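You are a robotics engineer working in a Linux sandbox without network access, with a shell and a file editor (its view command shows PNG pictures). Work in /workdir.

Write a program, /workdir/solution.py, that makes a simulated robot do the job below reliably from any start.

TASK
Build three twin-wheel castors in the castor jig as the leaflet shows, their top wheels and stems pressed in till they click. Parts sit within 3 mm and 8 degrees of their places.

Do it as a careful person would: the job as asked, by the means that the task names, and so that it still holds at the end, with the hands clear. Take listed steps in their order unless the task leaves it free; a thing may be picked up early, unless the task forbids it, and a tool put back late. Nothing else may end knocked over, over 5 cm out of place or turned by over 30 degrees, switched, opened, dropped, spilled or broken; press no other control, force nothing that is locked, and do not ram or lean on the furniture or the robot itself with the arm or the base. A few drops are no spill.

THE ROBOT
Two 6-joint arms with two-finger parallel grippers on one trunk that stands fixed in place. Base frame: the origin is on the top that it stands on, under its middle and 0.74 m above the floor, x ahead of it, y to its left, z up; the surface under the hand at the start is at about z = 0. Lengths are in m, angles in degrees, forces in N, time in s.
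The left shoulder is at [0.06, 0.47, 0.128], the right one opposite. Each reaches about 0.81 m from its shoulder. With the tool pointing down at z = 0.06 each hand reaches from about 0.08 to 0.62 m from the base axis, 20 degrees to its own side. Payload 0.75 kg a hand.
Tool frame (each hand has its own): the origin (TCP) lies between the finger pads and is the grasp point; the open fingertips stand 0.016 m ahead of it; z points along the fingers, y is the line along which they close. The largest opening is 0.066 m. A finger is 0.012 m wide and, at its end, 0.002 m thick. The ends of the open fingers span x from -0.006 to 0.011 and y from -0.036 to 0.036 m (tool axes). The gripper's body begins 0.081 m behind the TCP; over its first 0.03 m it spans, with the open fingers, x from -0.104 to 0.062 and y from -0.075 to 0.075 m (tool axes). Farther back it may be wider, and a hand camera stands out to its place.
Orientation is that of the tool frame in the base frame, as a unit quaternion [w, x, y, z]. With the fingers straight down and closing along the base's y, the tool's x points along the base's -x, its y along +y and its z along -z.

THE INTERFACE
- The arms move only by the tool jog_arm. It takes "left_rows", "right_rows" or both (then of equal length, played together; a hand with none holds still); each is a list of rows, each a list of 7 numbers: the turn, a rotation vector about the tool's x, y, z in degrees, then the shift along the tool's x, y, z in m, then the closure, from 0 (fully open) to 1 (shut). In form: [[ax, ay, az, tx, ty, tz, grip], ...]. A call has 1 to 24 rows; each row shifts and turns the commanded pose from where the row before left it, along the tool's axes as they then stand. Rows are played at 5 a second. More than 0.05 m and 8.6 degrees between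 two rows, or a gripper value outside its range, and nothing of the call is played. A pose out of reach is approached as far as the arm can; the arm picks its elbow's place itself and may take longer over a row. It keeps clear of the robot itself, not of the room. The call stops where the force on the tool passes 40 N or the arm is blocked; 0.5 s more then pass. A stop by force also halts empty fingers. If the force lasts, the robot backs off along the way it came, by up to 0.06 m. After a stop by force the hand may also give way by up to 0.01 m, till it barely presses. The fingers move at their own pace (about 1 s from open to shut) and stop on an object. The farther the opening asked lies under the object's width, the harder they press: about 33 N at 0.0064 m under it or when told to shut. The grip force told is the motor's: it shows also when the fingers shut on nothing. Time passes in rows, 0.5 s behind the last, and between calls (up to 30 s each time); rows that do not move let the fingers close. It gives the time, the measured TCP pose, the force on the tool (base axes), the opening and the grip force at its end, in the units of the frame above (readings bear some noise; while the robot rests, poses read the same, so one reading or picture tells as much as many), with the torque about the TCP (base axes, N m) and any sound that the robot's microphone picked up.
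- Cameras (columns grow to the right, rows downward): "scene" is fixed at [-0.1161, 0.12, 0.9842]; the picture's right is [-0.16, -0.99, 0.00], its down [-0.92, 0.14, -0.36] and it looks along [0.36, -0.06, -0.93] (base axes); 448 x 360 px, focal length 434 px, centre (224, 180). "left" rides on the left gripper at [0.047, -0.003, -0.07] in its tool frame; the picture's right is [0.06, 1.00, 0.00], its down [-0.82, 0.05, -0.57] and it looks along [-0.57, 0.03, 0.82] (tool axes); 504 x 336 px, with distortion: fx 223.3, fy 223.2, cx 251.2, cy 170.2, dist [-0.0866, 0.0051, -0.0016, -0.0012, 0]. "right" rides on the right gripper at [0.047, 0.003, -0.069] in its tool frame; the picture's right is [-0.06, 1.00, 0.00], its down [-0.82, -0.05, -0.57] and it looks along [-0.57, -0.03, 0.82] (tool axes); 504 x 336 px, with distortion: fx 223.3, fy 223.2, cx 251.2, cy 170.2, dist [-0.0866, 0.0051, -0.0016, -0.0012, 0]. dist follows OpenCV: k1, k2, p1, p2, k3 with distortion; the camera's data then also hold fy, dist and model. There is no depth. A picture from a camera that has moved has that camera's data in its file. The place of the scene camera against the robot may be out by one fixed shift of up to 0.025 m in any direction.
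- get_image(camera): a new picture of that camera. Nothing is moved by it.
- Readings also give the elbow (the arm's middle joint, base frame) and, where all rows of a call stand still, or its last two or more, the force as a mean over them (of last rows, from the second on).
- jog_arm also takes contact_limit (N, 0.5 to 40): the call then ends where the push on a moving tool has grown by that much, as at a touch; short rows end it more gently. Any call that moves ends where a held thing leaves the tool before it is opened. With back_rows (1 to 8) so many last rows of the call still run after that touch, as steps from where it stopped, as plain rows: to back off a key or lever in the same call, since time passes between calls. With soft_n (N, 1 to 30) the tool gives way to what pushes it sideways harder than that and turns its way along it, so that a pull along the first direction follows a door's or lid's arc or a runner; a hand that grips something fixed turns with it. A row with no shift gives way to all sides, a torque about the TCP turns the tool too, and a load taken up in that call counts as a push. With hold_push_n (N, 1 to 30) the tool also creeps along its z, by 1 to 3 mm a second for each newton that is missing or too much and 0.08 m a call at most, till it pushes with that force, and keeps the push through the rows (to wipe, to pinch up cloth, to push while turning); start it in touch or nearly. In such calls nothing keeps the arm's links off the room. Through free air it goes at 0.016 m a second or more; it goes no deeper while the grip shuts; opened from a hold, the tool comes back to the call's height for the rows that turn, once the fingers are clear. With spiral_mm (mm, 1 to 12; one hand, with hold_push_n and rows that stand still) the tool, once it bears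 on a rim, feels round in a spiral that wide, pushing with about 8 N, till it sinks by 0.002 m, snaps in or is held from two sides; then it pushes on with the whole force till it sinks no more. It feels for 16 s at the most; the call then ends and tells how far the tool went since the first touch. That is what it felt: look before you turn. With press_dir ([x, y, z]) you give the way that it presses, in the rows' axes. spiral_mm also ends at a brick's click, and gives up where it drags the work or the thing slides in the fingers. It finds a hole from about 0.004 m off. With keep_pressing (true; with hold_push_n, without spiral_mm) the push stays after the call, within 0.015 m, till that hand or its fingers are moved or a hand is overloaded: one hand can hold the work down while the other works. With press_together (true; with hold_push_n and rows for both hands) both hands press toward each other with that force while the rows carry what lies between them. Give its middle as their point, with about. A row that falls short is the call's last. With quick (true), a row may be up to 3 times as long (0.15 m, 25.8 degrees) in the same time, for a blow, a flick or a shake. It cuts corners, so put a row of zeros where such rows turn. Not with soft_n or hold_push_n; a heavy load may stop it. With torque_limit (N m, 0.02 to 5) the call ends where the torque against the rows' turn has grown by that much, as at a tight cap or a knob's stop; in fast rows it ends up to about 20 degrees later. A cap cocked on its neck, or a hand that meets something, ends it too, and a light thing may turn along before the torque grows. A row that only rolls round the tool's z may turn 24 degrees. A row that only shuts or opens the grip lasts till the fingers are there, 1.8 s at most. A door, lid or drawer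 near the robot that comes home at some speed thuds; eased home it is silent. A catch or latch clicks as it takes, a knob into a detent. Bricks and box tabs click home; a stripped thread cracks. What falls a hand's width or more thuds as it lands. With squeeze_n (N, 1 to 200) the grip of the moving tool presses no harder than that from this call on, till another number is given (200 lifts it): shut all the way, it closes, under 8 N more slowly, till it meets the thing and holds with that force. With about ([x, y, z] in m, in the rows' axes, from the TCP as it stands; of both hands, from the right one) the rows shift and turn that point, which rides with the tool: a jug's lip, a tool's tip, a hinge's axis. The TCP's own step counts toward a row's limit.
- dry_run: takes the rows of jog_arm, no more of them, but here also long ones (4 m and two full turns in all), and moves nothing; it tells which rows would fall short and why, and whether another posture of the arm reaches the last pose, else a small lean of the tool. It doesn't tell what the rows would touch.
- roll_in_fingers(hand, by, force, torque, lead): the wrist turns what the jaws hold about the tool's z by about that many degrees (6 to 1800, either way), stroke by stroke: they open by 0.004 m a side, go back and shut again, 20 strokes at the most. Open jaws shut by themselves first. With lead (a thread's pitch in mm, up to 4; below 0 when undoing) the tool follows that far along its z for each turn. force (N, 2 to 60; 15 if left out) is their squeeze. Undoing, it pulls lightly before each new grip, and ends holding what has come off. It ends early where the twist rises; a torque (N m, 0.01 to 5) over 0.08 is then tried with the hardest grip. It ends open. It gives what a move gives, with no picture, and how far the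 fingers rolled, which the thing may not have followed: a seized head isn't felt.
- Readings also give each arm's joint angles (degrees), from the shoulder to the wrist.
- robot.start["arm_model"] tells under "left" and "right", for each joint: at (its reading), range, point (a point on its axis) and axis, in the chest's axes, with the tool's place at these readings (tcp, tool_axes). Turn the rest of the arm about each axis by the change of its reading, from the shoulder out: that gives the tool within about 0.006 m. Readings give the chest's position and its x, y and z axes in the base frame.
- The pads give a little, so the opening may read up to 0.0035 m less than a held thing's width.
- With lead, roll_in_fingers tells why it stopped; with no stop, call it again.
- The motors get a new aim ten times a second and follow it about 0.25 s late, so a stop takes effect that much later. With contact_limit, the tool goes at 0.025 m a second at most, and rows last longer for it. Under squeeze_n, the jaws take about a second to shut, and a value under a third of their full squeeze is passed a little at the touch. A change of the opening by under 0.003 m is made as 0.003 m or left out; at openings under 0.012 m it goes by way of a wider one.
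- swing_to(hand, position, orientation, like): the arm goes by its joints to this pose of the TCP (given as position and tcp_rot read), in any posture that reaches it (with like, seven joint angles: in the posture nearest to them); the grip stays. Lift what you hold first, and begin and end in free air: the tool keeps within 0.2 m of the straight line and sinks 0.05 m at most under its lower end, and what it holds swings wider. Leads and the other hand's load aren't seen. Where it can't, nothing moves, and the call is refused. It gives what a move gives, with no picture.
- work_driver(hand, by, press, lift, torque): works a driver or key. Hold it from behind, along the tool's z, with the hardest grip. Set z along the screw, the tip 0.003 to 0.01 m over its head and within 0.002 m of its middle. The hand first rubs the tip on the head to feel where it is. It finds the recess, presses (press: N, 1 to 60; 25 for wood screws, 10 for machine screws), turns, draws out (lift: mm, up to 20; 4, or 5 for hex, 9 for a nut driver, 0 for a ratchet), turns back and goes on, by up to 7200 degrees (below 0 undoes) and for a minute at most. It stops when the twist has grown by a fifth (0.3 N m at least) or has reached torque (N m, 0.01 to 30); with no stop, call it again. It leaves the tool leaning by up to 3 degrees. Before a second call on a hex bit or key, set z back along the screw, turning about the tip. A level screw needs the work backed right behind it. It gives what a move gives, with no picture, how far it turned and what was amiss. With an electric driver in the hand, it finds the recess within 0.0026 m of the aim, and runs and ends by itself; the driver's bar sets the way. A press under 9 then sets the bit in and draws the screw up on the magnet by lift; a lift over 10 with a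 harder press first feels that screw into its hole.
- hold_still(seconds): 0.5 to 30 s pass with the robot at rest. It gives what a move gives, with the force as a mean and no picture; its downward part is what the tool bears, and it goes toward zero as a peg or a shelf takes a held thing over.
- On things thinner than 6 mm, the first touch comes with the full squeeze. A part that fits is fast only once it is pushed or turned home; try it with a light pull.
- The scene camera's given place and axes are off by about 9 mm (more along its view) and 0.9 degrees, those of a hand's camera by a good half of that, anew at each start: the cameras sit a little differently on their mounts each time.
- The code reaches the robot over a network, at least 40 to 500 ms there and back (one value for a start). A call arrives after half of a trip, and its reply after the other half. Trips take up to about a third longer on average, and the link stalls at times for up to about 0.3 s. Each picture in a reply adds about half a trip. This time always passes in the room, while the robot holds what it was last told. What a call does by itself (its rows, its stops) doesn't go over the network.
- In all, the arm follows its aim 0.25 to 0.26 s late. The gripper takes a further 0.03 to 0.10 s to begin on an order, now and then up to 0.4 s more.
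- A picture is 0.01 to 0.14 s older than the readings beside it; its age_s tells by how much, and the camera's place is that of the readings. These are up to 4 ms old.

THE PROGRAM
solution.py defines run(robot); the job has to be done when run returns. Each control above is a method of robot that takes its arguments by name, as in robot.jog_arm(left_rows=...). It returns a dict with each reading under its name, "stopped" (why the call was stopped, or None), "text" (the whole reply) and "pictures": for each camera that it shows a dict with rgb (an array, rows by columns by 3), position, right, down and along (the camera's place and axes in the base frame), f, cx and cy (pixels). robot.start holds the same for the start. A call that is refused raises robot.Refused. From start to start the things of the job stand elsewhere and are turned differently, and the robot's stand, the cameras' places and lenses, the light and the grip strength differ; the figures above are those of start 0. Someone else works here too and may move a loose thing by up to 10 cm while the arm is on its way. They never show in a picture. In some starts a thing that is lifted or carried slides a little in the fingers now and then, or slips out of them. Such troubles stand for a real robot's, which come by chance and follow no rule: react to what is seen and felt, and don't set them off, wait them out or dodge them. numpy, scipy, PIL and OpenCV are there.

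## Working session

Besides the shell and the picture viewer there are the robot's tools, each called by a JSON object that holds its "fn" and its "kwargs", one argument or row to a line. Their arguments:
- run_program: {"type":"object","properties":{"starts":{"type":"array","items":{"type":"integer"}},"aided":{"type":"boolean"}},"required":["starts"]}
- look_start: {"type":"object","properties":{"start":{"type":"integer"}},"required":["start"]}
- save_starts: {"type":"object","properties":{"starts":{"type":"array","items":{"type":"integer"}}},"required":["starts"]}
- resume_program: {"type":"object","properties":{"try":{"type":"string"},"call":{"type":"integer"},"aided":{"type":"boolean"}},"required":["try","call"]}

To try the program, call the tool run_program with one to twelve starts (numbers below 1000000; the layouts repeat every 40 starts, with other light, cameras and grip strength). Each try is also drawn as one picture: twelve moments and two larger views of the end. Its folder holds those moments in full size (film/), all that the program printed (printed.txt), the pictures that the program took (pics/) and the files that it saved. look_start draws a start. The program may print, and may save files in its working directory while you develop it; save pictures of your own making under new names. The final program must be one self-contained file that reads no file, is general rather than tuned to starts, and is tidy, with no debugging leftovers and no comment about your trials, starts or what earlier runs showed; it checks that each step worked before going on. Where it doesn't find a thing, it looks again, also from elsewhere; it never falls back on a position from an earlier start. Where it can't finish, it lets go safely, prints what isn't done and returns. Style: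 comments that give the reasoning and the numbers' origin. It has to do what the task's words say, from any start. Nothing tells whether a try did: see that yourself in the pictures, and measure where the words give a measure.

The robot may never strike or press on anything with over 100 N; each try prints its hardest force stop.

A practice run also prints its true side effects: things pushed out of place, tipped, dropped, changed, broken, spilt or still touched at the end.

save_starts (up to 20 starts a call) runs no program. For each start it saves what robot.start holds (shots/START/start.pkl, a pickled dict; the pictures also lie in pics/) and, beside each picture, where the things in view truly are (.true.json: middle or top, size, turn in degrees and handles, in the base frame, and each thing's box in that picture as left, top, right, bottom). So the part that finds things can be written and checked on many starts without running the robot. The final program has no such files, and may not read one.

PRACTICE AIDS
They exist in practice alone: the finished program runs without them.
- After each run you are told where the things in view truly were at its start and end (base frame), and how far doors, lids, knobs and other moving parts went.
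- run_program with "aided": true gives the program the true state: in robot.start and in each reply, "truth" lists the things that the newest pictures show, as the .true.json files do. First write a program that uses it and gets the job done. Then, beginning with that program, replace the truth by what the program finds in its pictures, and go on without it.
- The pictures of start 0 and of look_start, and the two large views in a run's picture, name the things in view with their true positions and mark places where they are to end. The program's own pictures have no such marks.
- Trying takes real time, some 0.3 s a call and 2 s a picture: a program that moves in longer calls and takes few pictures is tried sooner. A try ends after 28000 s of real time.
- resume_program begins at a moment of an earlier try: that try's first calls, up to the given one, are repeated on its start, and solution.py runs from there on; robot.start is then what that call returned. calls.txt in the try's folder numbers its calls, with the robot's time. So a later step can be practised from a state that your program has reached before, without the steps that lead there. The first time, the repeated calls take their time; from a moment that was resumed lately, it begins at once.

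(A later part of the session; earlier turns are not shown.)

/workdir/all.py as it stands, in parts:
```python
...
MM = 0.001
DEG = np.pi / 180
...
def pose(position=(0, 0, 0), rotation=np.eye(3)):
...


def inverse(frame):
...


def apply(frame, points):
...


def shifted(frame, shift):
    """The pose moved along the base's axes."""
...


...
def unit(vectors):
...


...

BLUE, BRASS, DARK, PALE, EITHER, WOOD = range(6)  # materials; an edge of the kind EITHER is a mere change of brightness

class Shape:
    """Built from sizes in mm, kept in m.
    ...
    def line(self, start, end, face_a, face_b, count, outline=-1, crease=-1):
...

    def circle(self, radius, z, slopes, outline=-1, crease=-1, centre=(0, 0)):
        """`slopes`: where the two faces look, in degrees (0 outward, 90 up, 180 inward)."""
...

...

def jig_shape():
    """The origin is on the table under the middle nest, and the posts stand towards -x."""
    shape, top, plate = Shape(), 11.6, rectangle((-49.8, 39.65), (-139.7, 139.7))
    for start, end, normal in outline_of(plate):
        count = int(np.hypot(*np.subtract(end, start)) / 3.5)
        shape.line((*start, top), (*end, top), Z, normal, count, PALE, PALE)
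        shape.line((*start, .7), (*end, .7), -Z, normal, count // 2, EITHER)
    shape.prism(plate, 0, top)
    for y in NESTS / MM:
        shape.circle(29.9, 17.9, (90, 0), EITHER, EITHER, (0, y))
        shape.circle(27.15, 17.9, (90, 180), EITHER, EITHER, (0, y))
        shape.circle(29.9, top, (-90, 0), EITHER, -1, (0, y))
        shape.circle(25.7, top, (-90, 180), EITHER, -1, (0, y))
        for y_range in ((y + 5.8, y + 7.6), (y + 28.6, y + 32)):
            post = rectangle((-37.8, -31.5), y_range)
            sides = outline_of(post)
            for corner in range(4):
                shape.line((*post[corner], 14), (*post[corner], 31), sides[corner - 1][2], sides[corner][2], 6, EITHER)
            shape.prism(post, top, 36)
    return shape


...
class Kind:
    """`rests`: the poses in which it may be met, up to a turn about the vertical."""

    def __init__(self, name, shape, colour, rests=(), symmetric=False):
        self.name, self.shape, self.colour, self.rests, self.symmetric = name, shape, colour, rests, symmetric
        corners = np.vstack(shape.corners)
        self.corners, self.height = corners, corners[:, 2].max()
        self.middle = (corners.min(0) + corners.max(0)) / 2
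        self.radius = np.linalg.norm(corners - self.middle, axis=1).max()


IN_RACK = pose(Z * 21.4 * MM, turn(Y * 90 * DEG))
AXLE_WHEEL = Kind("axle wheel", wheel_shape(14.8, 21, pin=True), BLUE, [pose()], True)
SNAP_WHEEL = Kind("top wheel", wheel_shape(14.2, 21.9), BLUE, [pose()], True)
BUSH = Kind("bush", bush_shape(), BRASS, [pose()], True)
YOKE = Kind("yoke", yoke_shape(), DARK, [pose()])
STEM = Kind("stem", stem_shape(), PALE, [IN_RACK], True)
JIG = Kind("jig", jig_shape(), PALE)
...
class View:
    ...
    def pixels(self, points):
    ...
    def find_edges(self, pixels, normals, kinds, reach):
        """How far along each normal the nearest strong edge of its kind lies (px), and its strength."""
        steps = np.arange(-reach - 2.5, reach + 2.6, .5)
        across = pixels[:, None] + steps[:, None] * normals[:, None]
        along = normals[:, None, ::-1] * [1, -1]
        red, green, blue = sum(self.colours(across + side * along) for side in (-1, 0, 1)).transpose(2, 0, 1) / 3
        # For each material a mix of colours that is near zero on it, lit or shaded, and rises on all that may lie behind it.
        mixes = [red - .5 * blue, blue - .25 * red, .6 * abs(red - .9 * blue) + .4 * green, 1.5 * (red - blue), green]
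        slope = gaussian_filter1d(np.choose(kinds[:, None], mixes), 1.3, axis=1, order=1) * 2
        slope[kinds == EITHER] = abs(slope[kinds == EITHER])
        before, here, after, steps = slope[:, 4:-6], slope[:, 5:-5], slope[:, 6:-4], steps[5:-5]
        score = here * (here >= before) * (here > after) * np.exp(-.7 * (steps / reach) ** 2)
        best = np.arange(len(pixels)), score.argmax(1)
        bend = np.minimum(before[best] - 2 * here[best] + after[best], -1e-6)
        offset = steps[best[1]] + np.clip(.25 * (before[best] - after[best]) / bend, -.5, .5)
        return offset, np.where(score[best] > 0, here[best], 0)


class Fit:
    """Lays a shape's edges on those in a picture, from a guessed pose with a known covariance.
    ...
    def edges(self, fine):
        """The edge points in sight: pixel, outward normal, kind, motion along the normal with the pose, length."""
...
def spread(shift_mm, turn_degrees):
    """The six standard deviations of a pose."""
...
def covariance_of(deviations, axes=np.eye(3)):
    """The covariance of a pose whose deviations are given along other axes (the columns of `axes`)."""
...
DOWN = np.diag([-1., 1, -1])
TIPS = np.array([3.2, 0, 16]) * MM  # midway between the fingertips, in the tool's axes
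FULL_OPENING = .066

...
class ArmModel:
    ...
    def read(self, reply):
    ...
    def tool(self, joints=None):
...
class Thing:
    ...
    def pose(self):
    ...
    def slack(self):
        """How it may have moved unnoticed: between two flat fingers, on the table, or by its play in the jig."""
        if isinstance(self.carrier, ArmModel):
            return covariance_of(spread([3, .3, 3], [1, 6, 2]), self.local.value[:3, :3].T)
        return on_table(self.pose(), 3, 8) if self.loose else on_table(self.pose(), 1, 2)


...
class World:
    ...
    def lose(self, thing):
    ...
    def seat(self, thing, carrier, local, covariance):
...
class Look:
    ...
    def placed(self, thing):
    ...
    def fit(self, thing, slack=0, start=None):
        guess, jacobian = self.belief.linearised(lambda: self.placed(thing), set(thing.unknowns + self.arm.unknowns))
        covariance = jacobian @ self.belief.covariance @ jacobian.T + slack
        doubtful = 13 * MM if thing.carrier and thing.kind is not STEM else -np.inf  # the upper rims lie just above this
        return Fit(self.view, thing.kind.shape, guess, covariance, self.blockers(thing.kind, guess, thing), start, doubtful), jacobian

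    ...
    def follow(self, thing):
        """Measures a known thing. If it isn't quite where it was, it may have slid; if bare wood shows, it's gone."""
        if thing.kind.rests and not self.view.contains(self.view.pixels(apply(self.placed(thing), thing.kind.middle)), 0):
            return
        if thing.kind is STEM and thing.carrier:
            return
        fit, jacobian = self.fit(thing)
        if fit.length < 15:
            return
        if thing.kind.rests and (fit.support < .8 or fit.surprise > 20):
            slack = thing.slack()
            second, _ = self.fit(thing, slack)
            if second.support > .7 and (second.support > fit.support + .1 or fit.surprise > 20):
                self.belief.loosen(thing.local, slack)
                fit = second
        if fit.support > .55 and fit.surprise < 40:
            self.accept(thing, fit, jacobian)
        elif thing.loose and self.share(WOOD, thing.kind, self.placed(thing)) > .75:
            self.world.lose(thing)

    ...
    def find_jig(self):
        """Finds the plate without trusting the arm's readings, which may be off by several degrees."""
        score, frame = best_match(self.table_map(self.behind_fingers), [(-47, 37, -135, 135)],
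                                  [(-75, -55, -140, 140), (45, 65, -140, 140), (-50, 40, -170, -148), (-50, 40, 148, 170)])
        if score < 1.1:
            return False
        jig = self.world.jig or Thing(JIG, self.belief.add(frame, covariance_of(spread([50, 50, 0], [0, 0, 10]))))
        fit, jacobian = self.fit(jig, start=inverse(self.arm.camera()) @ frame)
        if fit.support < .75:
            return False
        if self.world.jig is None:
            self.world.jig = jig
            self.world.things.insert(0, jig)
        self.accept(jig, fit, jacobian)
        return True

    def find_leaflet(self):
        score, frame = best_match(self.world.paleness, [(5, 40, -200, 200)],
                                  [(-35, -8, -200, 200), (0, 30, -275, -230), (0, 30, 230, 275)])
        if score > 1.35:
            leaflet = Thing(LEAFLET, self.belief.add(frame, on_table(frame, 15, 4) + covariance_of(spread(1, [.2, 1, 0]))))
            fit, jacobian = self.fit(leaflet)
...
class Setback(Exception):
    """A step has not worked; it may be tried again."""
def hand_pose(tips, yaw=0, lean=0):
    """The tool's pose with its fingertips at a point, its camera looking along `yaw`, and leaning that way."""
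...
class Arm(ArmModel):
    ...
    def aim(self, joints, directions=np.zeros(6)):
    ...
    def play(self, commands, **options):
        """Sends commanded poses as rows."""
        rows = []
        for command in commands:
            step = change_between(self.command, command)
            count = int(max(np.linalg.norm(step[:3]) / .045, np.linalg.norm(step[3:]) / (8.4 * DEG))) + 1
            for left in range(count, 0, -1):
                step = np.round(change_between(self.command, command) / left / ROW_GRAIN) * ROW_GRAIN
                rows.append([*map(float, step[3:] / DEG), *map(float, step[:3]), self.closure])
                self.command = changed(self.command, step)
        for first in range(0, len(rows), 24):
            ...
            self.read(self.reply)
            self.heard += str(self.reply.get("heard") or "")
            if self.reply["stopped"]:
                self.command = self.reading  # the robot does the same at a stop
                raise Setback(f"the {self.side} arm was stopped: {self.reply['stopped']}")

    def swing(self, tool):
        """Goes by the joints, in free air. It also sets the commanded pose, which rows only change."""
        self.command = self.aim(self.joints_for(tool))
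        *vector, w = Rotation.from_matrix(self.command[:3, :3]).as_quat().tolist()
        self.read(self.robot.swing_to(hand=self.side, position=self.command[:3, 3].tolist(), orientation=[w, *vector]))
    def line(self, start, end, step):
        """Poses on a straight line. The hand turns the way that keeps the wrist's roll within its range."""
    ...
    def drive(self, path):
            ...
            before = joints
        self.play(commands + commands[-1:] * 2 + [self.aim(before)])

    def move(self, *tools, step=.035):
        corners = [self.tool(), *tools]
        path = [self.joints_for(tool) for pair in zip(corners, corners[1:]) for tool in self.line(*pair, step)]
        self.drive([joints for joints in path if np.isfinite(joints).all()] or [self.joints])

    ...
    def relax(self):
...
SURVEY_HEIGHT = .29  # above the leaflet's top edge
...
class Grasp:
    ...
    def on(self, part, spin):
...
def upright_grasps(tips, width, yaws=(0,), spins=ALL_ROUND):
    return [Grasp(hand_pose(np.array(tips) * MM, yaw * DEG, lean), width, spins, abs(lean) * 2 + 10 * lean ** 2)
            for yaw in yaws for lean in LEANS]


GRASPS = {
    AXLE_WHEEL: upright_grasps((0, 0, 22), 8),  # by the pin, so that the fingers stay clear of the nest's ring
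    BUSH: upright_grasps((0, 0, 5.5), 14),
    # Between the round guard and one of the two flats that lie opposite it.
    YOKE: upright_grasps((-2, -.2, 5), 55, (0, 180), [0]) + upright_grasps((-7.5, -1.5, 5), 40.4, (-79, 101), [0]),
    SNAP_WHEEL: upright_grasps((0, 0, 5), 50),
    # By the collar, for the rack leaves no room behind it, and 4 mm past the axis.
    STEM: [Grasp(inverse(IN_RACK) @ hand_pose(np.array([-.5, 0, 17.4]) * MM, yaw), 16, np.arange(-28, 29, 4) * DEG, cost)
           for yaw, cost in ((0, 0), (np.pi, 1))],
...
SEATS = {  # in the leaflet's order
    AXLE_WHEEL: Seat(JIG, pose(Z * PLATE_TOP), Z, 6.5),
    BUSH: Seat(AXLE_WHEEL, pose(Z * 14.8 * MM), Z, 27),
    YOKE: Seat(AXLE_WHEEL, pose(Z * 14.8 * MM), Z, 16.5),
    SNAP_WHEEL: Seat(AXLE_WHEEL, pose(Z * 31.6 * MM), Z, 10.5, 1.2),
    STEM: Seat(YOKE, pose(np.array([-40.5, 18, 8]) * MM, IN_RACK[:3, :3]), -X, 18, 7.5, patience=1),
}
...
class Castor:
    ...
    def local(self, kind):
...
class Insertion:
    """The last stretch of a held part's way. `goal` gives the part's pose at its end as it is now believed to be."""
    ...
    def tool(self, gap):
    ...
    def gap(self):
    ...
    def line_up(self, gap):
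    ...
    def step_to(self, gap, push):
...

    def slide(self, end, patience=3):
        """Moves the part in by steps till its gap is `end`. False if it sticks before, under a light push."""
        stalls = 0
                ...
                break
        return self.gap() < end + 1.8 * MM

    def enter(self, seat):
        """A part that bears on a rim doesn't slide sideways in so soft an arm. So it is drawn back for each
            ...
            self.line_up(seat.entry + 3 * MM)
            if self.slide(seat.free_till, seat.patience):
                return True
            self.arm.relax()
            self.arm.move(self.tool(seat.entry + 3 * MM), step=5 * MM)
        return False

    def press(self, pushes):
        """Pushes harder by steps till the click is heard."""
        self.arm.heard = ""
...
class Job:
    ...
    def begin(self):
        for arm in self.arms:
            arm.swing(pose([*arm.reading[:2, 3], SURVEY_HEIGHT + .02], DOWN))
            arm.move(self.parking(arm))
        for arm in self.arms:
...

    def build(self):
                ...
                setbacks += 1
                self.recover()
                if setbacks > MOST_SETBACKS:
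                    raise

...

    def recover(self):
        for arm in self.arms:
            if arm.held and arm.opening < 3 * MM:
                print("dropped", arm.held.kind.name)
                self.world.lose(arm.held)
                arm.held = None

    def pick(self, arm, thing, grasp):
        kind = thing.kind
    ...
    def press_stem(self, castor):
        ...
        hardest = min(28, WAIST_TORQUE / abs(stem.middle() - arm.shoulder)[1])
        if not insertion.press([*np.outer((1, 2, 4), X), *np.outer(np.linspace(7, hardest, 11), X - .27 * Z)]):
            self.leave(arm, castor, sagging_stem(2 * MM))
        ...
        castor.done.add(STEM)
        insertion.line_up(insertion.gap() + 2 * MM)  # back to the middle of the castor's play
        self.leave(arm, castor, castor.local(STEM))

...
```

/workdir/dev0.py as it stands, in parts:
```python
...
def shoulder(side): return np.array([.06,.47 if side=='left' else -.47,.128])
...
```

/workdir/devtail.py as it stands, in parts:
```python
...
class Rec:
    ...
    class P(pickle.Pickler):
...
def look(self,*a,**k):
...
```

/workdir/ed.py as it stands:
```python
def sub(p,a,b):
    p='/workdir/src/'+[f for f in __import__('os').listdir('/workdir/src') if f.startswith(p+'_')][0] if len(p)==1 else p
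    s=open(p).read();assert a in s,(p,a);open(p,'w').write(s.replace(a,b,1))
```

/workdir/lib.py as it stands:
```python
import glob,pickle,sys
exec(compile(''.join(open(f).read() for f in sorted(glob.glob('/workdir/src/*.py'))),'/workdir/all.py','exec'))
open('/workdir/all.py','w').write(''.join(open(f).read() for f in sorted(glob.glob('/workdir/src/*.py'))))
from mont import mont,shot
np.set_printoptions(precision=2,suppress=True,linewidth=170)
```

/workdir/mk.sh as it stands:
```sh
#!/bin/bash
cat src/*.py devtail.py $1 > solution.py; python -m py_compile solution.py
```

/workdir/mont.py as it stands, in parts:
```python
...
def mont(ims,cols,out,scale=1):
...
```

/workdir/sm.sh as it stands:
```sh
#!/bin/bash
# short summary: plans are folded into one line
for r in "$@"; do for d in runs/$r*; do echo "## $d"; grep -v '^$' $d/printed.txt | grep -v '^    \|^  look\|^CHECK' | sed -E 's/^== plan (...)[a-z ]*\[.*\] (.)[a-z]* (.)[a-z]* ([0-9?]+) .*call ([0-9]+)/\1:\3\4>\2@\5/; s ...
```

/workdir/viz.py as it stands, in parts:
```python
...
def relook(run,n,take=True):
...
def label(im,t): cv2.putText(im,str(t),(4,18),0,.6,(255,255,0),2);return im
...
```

View /workdir/v/a.png

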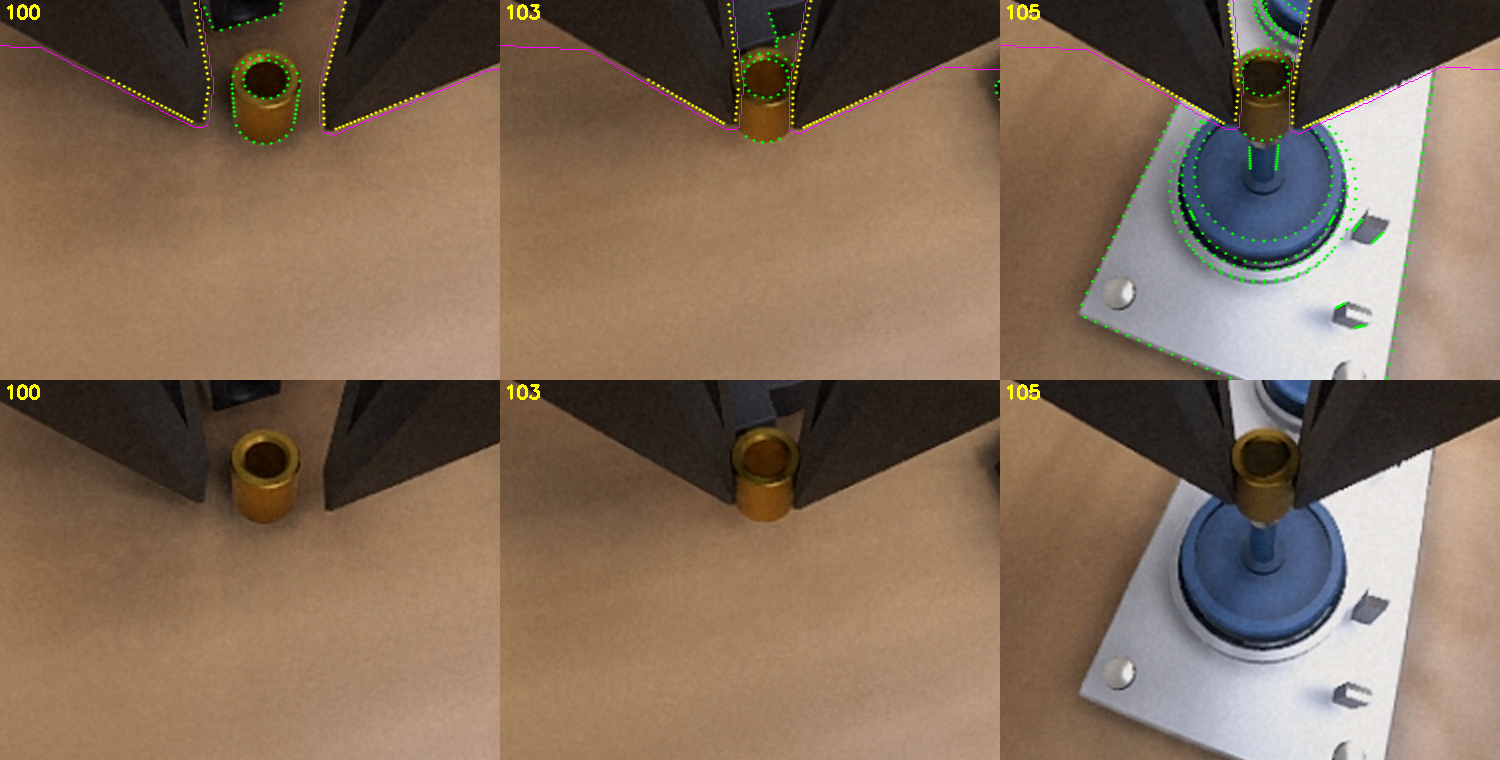

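```bash
cd /workdir && cat > t9.py <<'EOF'
from viz import *
import re
def held_looks(pat,kind):
    for d in sorted(glob.glob(f'/workdir/runs/{pat}*')):
        for l in open(d+'/printed.txt'):
            m=re.match(r'  look (\d+) .*held .* ([\d.]+)$',l)
            if m:
                w=float(m[2]);k=AXLE_WHEEL if w<8.5 else BUSH if 11<w<13.5 else STEM if w<16 else SNAP_WHEEL if 46<w<51 else YOKE
                if k is kind: yield d,int(m[1])
if __name__=='__main__':
    ims=[]
    for d,n in list(held_looks('022',STEM))[4:16]:
        lk=relook(d,n,False);t=lk.arm.held;P=lk.placed(t);v=lk.view
        c=v.pixels(P[:3,3]);sc=4.5;M=np.array([[sc,0,125-c[0]*sc],[0,sc,300-c[1]*sc]])
        im=cv2.warpAffine(np.clip(v.rgb*1.2,0,255).astype(np.uint8),M,(250,540),flags=cv2.INTER_CUBIC)
        up=t.local.value[:3,:3].T@-Z;up=unit(up*[1,1,0])
        for r,z in[(3.5,-20.6),(5.25,-18.85),(5.25,-13),(5.25,.65),(8,.65),(8,2.7),(4.75,18.85),(3,20.6)]:
            p=v.pixels(apply(P,up*r*MM+Z*z*MM))@M[:,:2].T+M[:,2];cv2.circle(im,tuple((p*16).astype(int)),28,(255,0,0),-1,cv2.LINE_AA,4)
        ims.append(label(np.rot90(im,2).copy(),d[-2:]+' %d'%n))
    mont(ims,6,'v/a.png')
EOF
python t9.py
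```

```text
(no output)
```

View /workdir/v/a.png

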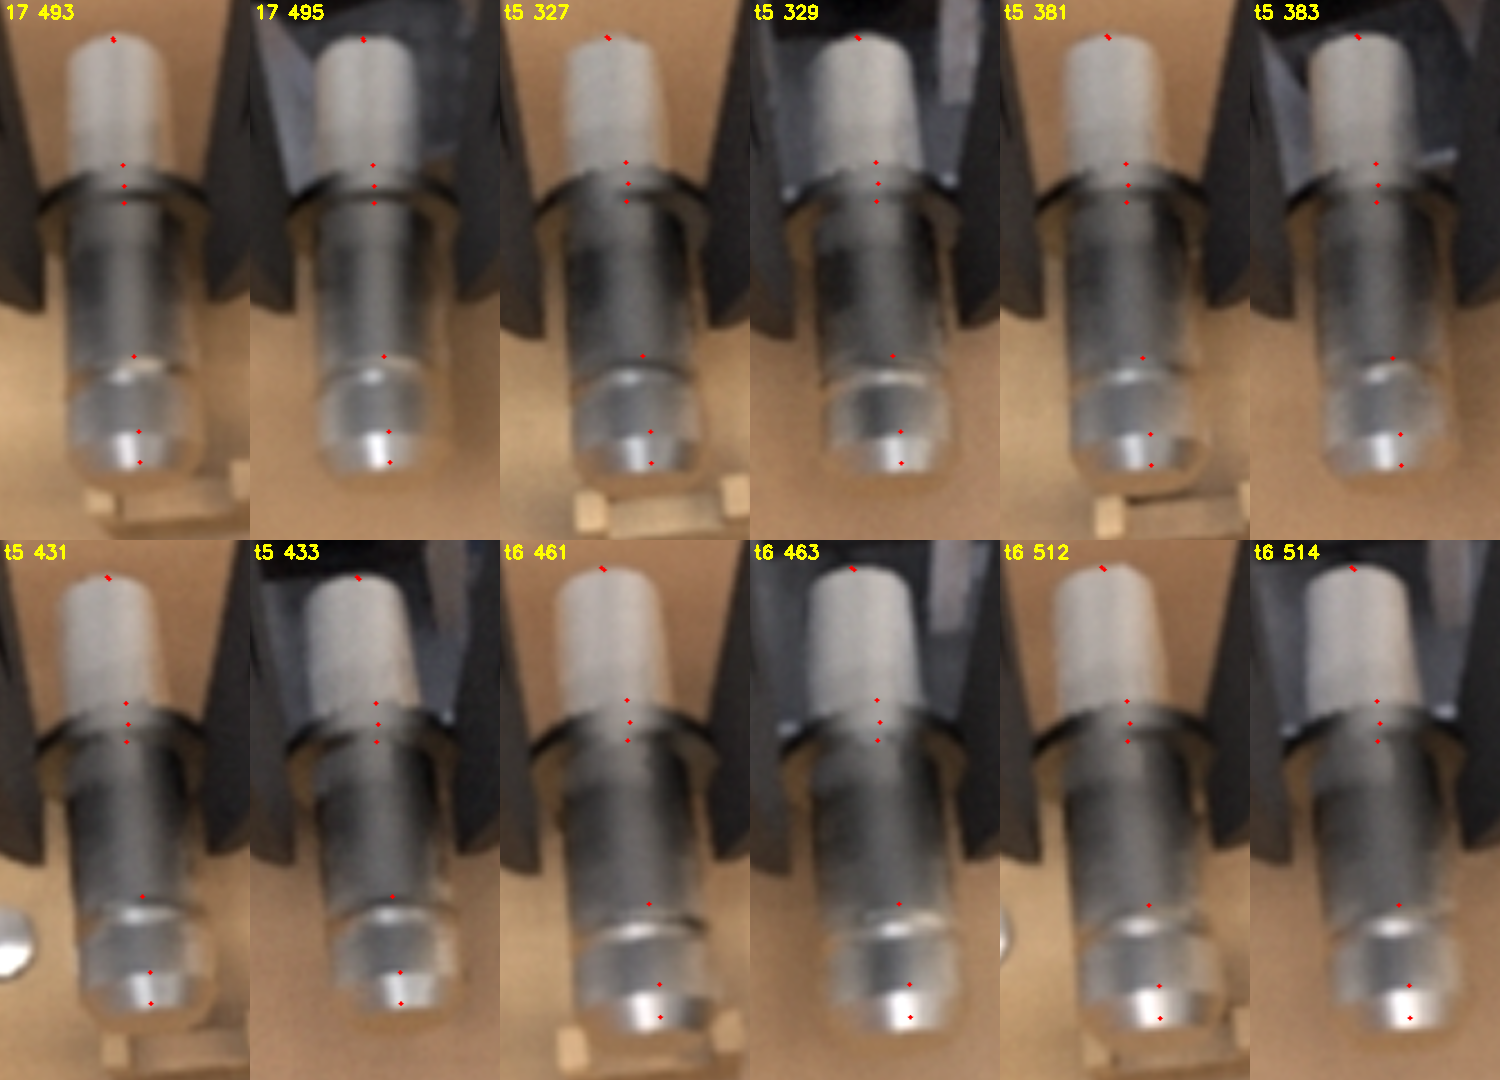

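```bash
cd /workdir && python - <<'EOF'
from ed import sub
sub('b','''BLUE, BRASS, DARK, PALE, EITHER, WOOD = range(6)  # materials; an edge of the kind EITHER is a mere change of brightness''',
'''# Materials, which are also the kinds of edges. An edge may as well be merely BRIGHT inside, or EITHER brighter or darker.
BLUE, BRASS, DARK, PALE, BRIGHT, EITHER, WOOD = range(7)''')
sub('d','1.5 * (red - blue), green]','1.5 * (red - blue), -blue, green]')
sub('c','''def jig_shape():''','''def stem_ends():
    """Between the fingers a stem mirrors them, and only its two ends can be relied on."""
    shape = Shape()
    shape.line((-4.5, -2.8, 18.85), (-4.5, 2.8, 18.85), -X, Z, 5, BRIGHT)
    shape.line((-3.2, -2.5, -21), (-3.2, 2.5, -21), unit(-X - Z), X, 5, BRIGHT)
    return shape


def jig_shape():''')
sub('c','''up to a turn about the vertical."""

    def __init__(self, name, shape, colour, rests=(), symmetric=False):
''','''up to a turn about the vertical."""

    def __init__(self, name, shape, colour, rests=(), symmetric=False, when_held=None):
        self.when_held = when_held or shape
''')
sub('c','[IN_RACK], True)','[IN_RACK], True, stem_ends())')
sub('g','''        if thing.kind is STEM and thing.carrier:
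            return
''','')
sub('g','''        return Fit(self.view, thing.kind.shape, guess, covariance,''','''        shape = thing.kind.when_held if thing.carrier else thing.kind.shape
        return Fit(self.view, shape, guess, covariance,''')
sub('g','''        if isinstance(self.carrier, ArmModel):
            return covariance_of(spread([3, .3, 3], [1, 6, 2]), self.local.value[:3, :3].T)
''','''        if isinstance(self.carrier, ArmModel):  # it slides under its weight, and swings about the pads
            back = inverse(self.local.value)
            down, axis = back[:3, :3] @ (self.carrier.tool()[2, :3] * [1, 0, 1]), back[:3, 1]
            moves = np.array([np.r_[down, 0 * down] * 4 * MM, np.r_[np.cross(apply(back, PADS), axis), axis] * 3 * DEG])
            return moves.T @ moves + covariance_of(spread(.25, .5))
''')
sub('f','''FULL_OPENING =''','''PADS = TIPS - 6 * MM * Z            # where they bear on a part
FULL_OPENING =''')
sub('i','''hand_pose(np.array(tips) * MM, yaw * DEG, lean)''','''hand_pose((tips + 5 * abs(lean) * Z) * MM, yaw * DEG, lean)''')
sub('i','(0, 0, 22), 8','(0, 0, 20), 8');sub('i','(0, 0, 5.5), 14','(0, 0, 4), 14');sub('i','(-2, -.2, 5)','(-2, -.2, 3.5)');sub('i','(-7.5, -1.5, 5)','(-7.5, -1.5, 3.5)');sub('i','(0, 0, 5), 50','(0, 0, 3.5), 50')
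sub('i','and 4 mm past the axis.','and so far past the axis that it may slide a little.')
sub('i','[-.5, 0, 17.4]','[-2.3, 0, 12.5]')
sub('h','''            if self.reply["stopped"]:
                self.command = self.reading  # the robot does the same at a stop
                raise Setback(f"the {self.side} arm was stopped: {self.reply['stopped']}")
''','''            if self.reply["stopped"]:
                self.command = self.reading  # the robot does the same at a stop
                break
        if self.held and self.opening < self.held.grasp.width - 5 * MM:
            thing, self.held = self.held, None
            self.world.lose(thing)
            raise Setback(f"the {thing.kind.name} has slipped from the fingers")
''')
sub('h','''        self.play(commands + commands[-1:] * 2 + [self.aim(before)])
''','''        self.play(commands + commands[-1:] * 2 + [self.aim(before)])
        stopped = self.reply["stopped"]
        if stopped:
            self.play([self.aim(self.joints)] * 5)  # time for the fingers to shut, if they are empty
            raise Setback(f"the {self.side} arm was {stopped}")
''')
sub('j','''    def slide(self, end, patience=3):
        """Moves the part in by steps till its gap is `end`. False if it sticks before, under a light push."""''','''    def slide(self, end, patience=3):
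        """Moves the part in by steps till its gap is `end` or it sticks under a light push."""''')
sub('j','''                break
        return self.gap() < end + 1.8 * MM
''','''                break
''')
sub('j','''            if self.slide(seat.free_till, seat.patience):
                return True
            self.arm.relax()
            self.arm.move(self.tool(seat.entry + 3 * MM), step=5 * MM)
''','''            self.slide(seat.free_till, seat.patience)
            if self.gap() < .4 * seat.entry:
                self.aside = np.zeros(3)
                return True
            self.arm.relax()
            self.arm.move(self.tool(seat.entry + 4 * MM), step=5 * MM)
            self.arm.look()
''')
sub('j','''                return True
        return False


class Job''','''                return True
            if self.arm.reply["stopped"]:
                break
        return False


class Job''')
sub('j','-X, 18, 7.5, patience=1','-X, 18, 5.5, patience=1')
sub('j','''        if not insertion.press([*np.outer((1, 2, 4), X), *np.outer(np.linspace(7, hardest, 11), X - .27 * Z)]):''',
'''        if not insertion.press([*np.outer((1, 2, 4), X - .3 * Y), *np.outer(np.linspace(7, hardest, 11), X - .3 * Y - .27 * Z)]):''')
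sub('j','''        insertion.line_up(insertion.gap() + 2 * MM)  # back''','''        gap = insertion.gap()
        insertion.step_to(gap, -3 * Z)
        insertion.line_up(gap + 2.5 * MM)  # back''')
sub('j','''    def recover(self):
        for arm in self.arms:
            if arm.held and arm.opening < 3 * MM:
                print("dropped", arm.held.kind.name)
                self.world.lose(arm.held)
                arm.held = None

''','')
sub('j','''                self.recover()
''','')
sub('j','''            arm.swing(pose([*arm.reading[:2, 3], SURVEY_HEIGHT + .02], DOWN))
''','''            arm.swing(pose([*(.75 * arm.reading[:2, 3] + .25 * arm.shoulder[:2]), SURVEY_HEIGHT + .02], DOWN))
''')
s=open('devtail.py').read()
s+='''
_sl=Insertion.slide
def slide(self,*a):
    _sl(self,*a)
    if self.gap()>.4*SEATS[self.thing.kind].entry: print('miss%.0f'%(self.gap()/MM))
Insertion.slide=slide
'''
open('devtail.py','w').write(s)
EOF
sed -i 's/cut -c1-200 |/grep -v "^\/nix\\|File \\"\/nix\\|scipy" | cut -c1-120 |/' sm.sh; python - <<'EOF'
import pickle
log=pickle.load(open('/workdir/runs/022_start5/log.pkl','rb'));print(log[467][2]['text'][:700])
EOF
cat > t10.py <<'EOF'
# held parts: refit from the belief and from beliefs shifted along the tool's z
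from t9 import *
for kind in (STEM,BUSH,AXLE_WHEEL,YOKE,SNAP_WHEEL):
    rows=[]
    for d,n in held_looks('022',kind):
        row=[]
        for dz in (0,-3,-7):
            lk=relook(d,n,False);t=lk.arm.held;L=t.local.value.copy();g=lk.arm.tool()[2,:3]*[-1,0,-1]
            t.local.value=shifted(L,unit(g)*dz*MM);lk.follow(t)
            p=Z*kind.height*(kind is STEM);e=(apply(t.local.value,p)-apply(L,p))/MM;row+=[e[0],e[2],t in lk.measured]
        rows.append(row)
        if abs(np.array(row)).max()>1.2: print('  ',d[-3:],n,np.round(row,1))
    print(kind.name,len(rows),np.mean(rows,0),np.std(rows,0))
EOF
python t10.py
```

```text
time_s: 782.0
left_position: [0.269, 0.4999, 0.3059]
left_tcp_rot: [0.005, -0.004, 1.0, 0.001]
left_wrist_force: [0.1, 0.4, 0.3]
left_torque: [0.0, -0.02, -0.03]
left_grip_width: 0.0224
left_grasp_force: 0.1
left_joint angles: [-8.1, -26.3, 0.0, 100.4, -0.1, 105.4, -7.6]
left_elbow: [-0.018, 0.4589, 0.4229]
right_position: [0.2609, -0.0699, 0.0489]
right_tcp_rot: [-0.017, 0.024, 1.0, -0.007]
right_wrist_force: [-5.2, -9.6, -1.3]
right_torque: [0.08, -0.08, 0.08]
right_grip_width: 0.0096
right_grasp_force: 32.8
right_joint angles: [62.7, 25.1, 0.0, 89.7, 1.5, 66.9, 64.8]
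right_elbow: [0.1429, -0.3088, 0.374]
right joints allow a turn about the tool's z of: [110.0, -240.0]
chest position: [0.0
   t17 387 [-0.1 -0.3  1.   0.8 -1.5  1.   0.3 -0.8  1. ]
   t17 389 [-0.1 -0.5  1.   0.8 -1.7  1.   0.3 -1.   1. ]
   t17 436 [-0.1 -0.5  1.   0.8 -1.8  1.   0.3 -1.1  1. ]
   t17 438 [-0.1 -0.6  1.   0.8 -1.8  1.   1.7 -6.7  1. ]
   t17 493 [-0.1 -0.6  1.   0.7 -1.8  1.   0.3 -1.2  1. ]
   t17 495 [-0.1 -0.5  1.   0.8 -1.7  1.   1.5 -6.9  1. ]
   rt5 327 [ 0.  -0.1  1.   0.9 -1.4  1.   0.3 -0.4  1. ]
   rt5 329 [ 0.  -0.5  1.   1.  -1.7  1.   0.4 -1.   1. ]
   rt5 381 [-0.3 -0.1  1.   0.6 -1.3  1.   0.1 -0.5  1. ]
   rt5 383 [-0.3 -0.3  1.   0.6 -1.5  1.   1.5 -5.4  1. ]
   rt5 431 [-0.1 -0.3  1.   0.8 -1.5  1.   0.2 -0.8  1. ]
   rt5 433 [-0.2 -0.5  1.   0.7 -1.7  1.   0.2 -1.   1. ]
   rt6 461 [ 0.2 -0.4  1.   1.1 -1.5  1.   0.5 -0.7  1. ]
   rt6 463 [ 0.2 -0.6  1.   1.1 -1.7  1.   0.5 -1.   1. ]
   rt6 512 [ 0.  -0.5  1.   0.9 -1.6  1.   0.3 -1.   1. ]
   rt6 514 [ 0.1 -0.7  1.   0.9 -1.8  1.   0.4 -1.2  1. ]
   rt6 561 [-0.2 -0.3  1.   0.1 -0.5  1.   0.  -7.   0. ]
   rt6 563 [-0.2 -0.5  1.   0.6 -1.6  1.   0.2 -1.   1. ]
stem 18 [-0.06 -0.43  1.    0.78 -1.57  1.    0.5  -2.15  0.94] [0.15 0.16 0.   0.22 0.29 0.   0.48 2.36 0.23]
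   t17 114 [ 0.9 -0.6  1.   1.9 -2.6  1.   1.5 -1.7  1. ]
   t17 116 [ 0.1 -0.3  1.  -0.2 -0.7  1.  -0.1 -1.2  1. ]
   t17 139 [ 0.3 -0.9  1.   1.2 -2.8  1.   1.2 -2.6  1. ]
   t17 165 [-0.2 -1.3  1.   0.5 -3.   1.   0.6 -3.3  1. ]
   t17 167 [ 0.1 -0.4  1.  -0.5 -0.7  1.  -1.1 -6.9  0. ]
   rt5 108 [ 0.9 -0.7  1.   1.8 -2.6  1.   1.4 -1.4  1. ]
   rt5 130 [ 0.2 -0.9  1.   1.1 -2.8  1.   1.  -2.2  1. ]
   rt5 159 [ 0.4 -1.2  1.   1.1 -2.7  1.   0.9 -2.5  1. ]
   rt6 103 [-0.2 -0.1  1.   1.5 -3.9  1.   1.4 -4.   1. ]
   rt6 105 [-0.1 -2.   1.  -0.2 -2.5  1.   0.  -2.5  1. ]
   rt6 206 [ 0.1 -1.   1.   1.2 -3.   1.   1.3 -3.1  1. ]
   rt6 208 [ 0.1 -0.3  1.  -0.4 -0.9  1.  -0.2 -1.5  1. ]
   rt6 242 [ 0.5 -1.9  1.   0.8 -2.5  1.   0.5 -2.2  1. ]
   rt6 267 [ 0.3 -0.7  1.   1.2 -2.7  1.   1.1 -2.   1. ]
bush 20 [ 0.2  -0.7   1.    0.51 -1.84  1.    0.46 -2.1   0.95] [0.29 0.54 0.   0.77 1.12 0.   0.7  1.43 0.22]
   rt5 89 [-0.2 -0.2  1.   0.1 -0.9  1.   0.7 -4.   1. ]
   rt5 92 [-0.1  0.   1.   0.7 -2.   1.  -0.1 -0.   1. ]
   rt6 43 [ 0.5 -0.3  1.   1.  -1.4  1.   0.8 -0.8  1. ]
   rt6 65 [-0.5 -0.5  1.  -0.2 -1.5  1.  -0.3 -0.9  1. ]
axle wheel 18 [-0.04 -0.04  1.    0.26 -0.68  1.    0.11 -0.36  1.  ] [0.26 0.19 0.   0.3  0.6  0.   0.37 0.97 0.  ]
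   rt5 469 [  0.    0.    0.   -0.1  -3.    0.    1.8 -10.6   1. ]
   rt5 475 [ 0.   0.   0.  -0.1 -3.   0.  -0.2 -7.   0. ]
   rt5 479 [ 0.   0.   0.  -0.1 -3.   0.  -0.3 -7.   0. ]
   rt5 482 [ 0.   0.   0.  -0.5 -5.8  1.  -0.2 -6.5  1. ]
   rt5 486 [ 0.   0.   1.   1.1 -1.7  1.   0.3 -0.3  1. ]
   rt5 488 [ 0.   0.   0.  -0.2 -3.   0.  -0.6 -7.   0. ]
   rt5 492 [ 0.8  0.4  1.  -0.3 -3.   0.  -0.7 -7.   0. ]
   rt5 494 [ 0.   0.   0.  -0.3 -3.   0.  -0.8 -7.   0. ]
   rt5 498 [ 0.   0.   0.  -0.4 -3.   0.  -0.9 -6.9  0. ]
   rt5 500 [ 0.   0.   0.  -0.4 -3.   0.  -2.8 -3.3  1. ]
   rt5 504 [-0.9 -0.7  1.  -1.4 -6.7  1.  -1.4 -6.8  1. ]
   rt5 511 [-1.6 -0.8  1.  -0.6 -2.4  1.   0.3 -7.1  1. ]
   rt5 515 [ 1.4  0.3  1.   0.9  1.   1.  -1.3 -6.9  0. ]
   rt5 519 [ 2.   6.4  1.  -0.6 -2.9  0.  -2.8 -8.4  1. ]
   rt5 523 [  1.7   5.4   1.   -0.6  -2.9   0.   -2.1 -10.7   1. ]
yoke 37 [ 0.08  0.3   0.78 -0.04 -1.37  0.73 -0.3  -2.79  0.81] [0.62 1.36 0.41 0.47 1.73 0.44 0.87 3.68 0.39]
   t17 310 [ 0.1  6.4  1.   0.1  6.4  1.   0.1 -7.   0. ]
   t17 337 [-0.1  0.2  1.  -0.1  0.3  1.   0.  -7.   0. ]
   t17 360 [0.6 1.  1.  0.3 1.8 1.  0.3 1.7 1. ]
top wheel 18 [ 0.01  0.65  1.    0.11  0.53  1.   -0.02 -0.34  0.89] [0.18 1.43 0.   0.26 1.6  0.   0.15 2.39 0.31]
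```

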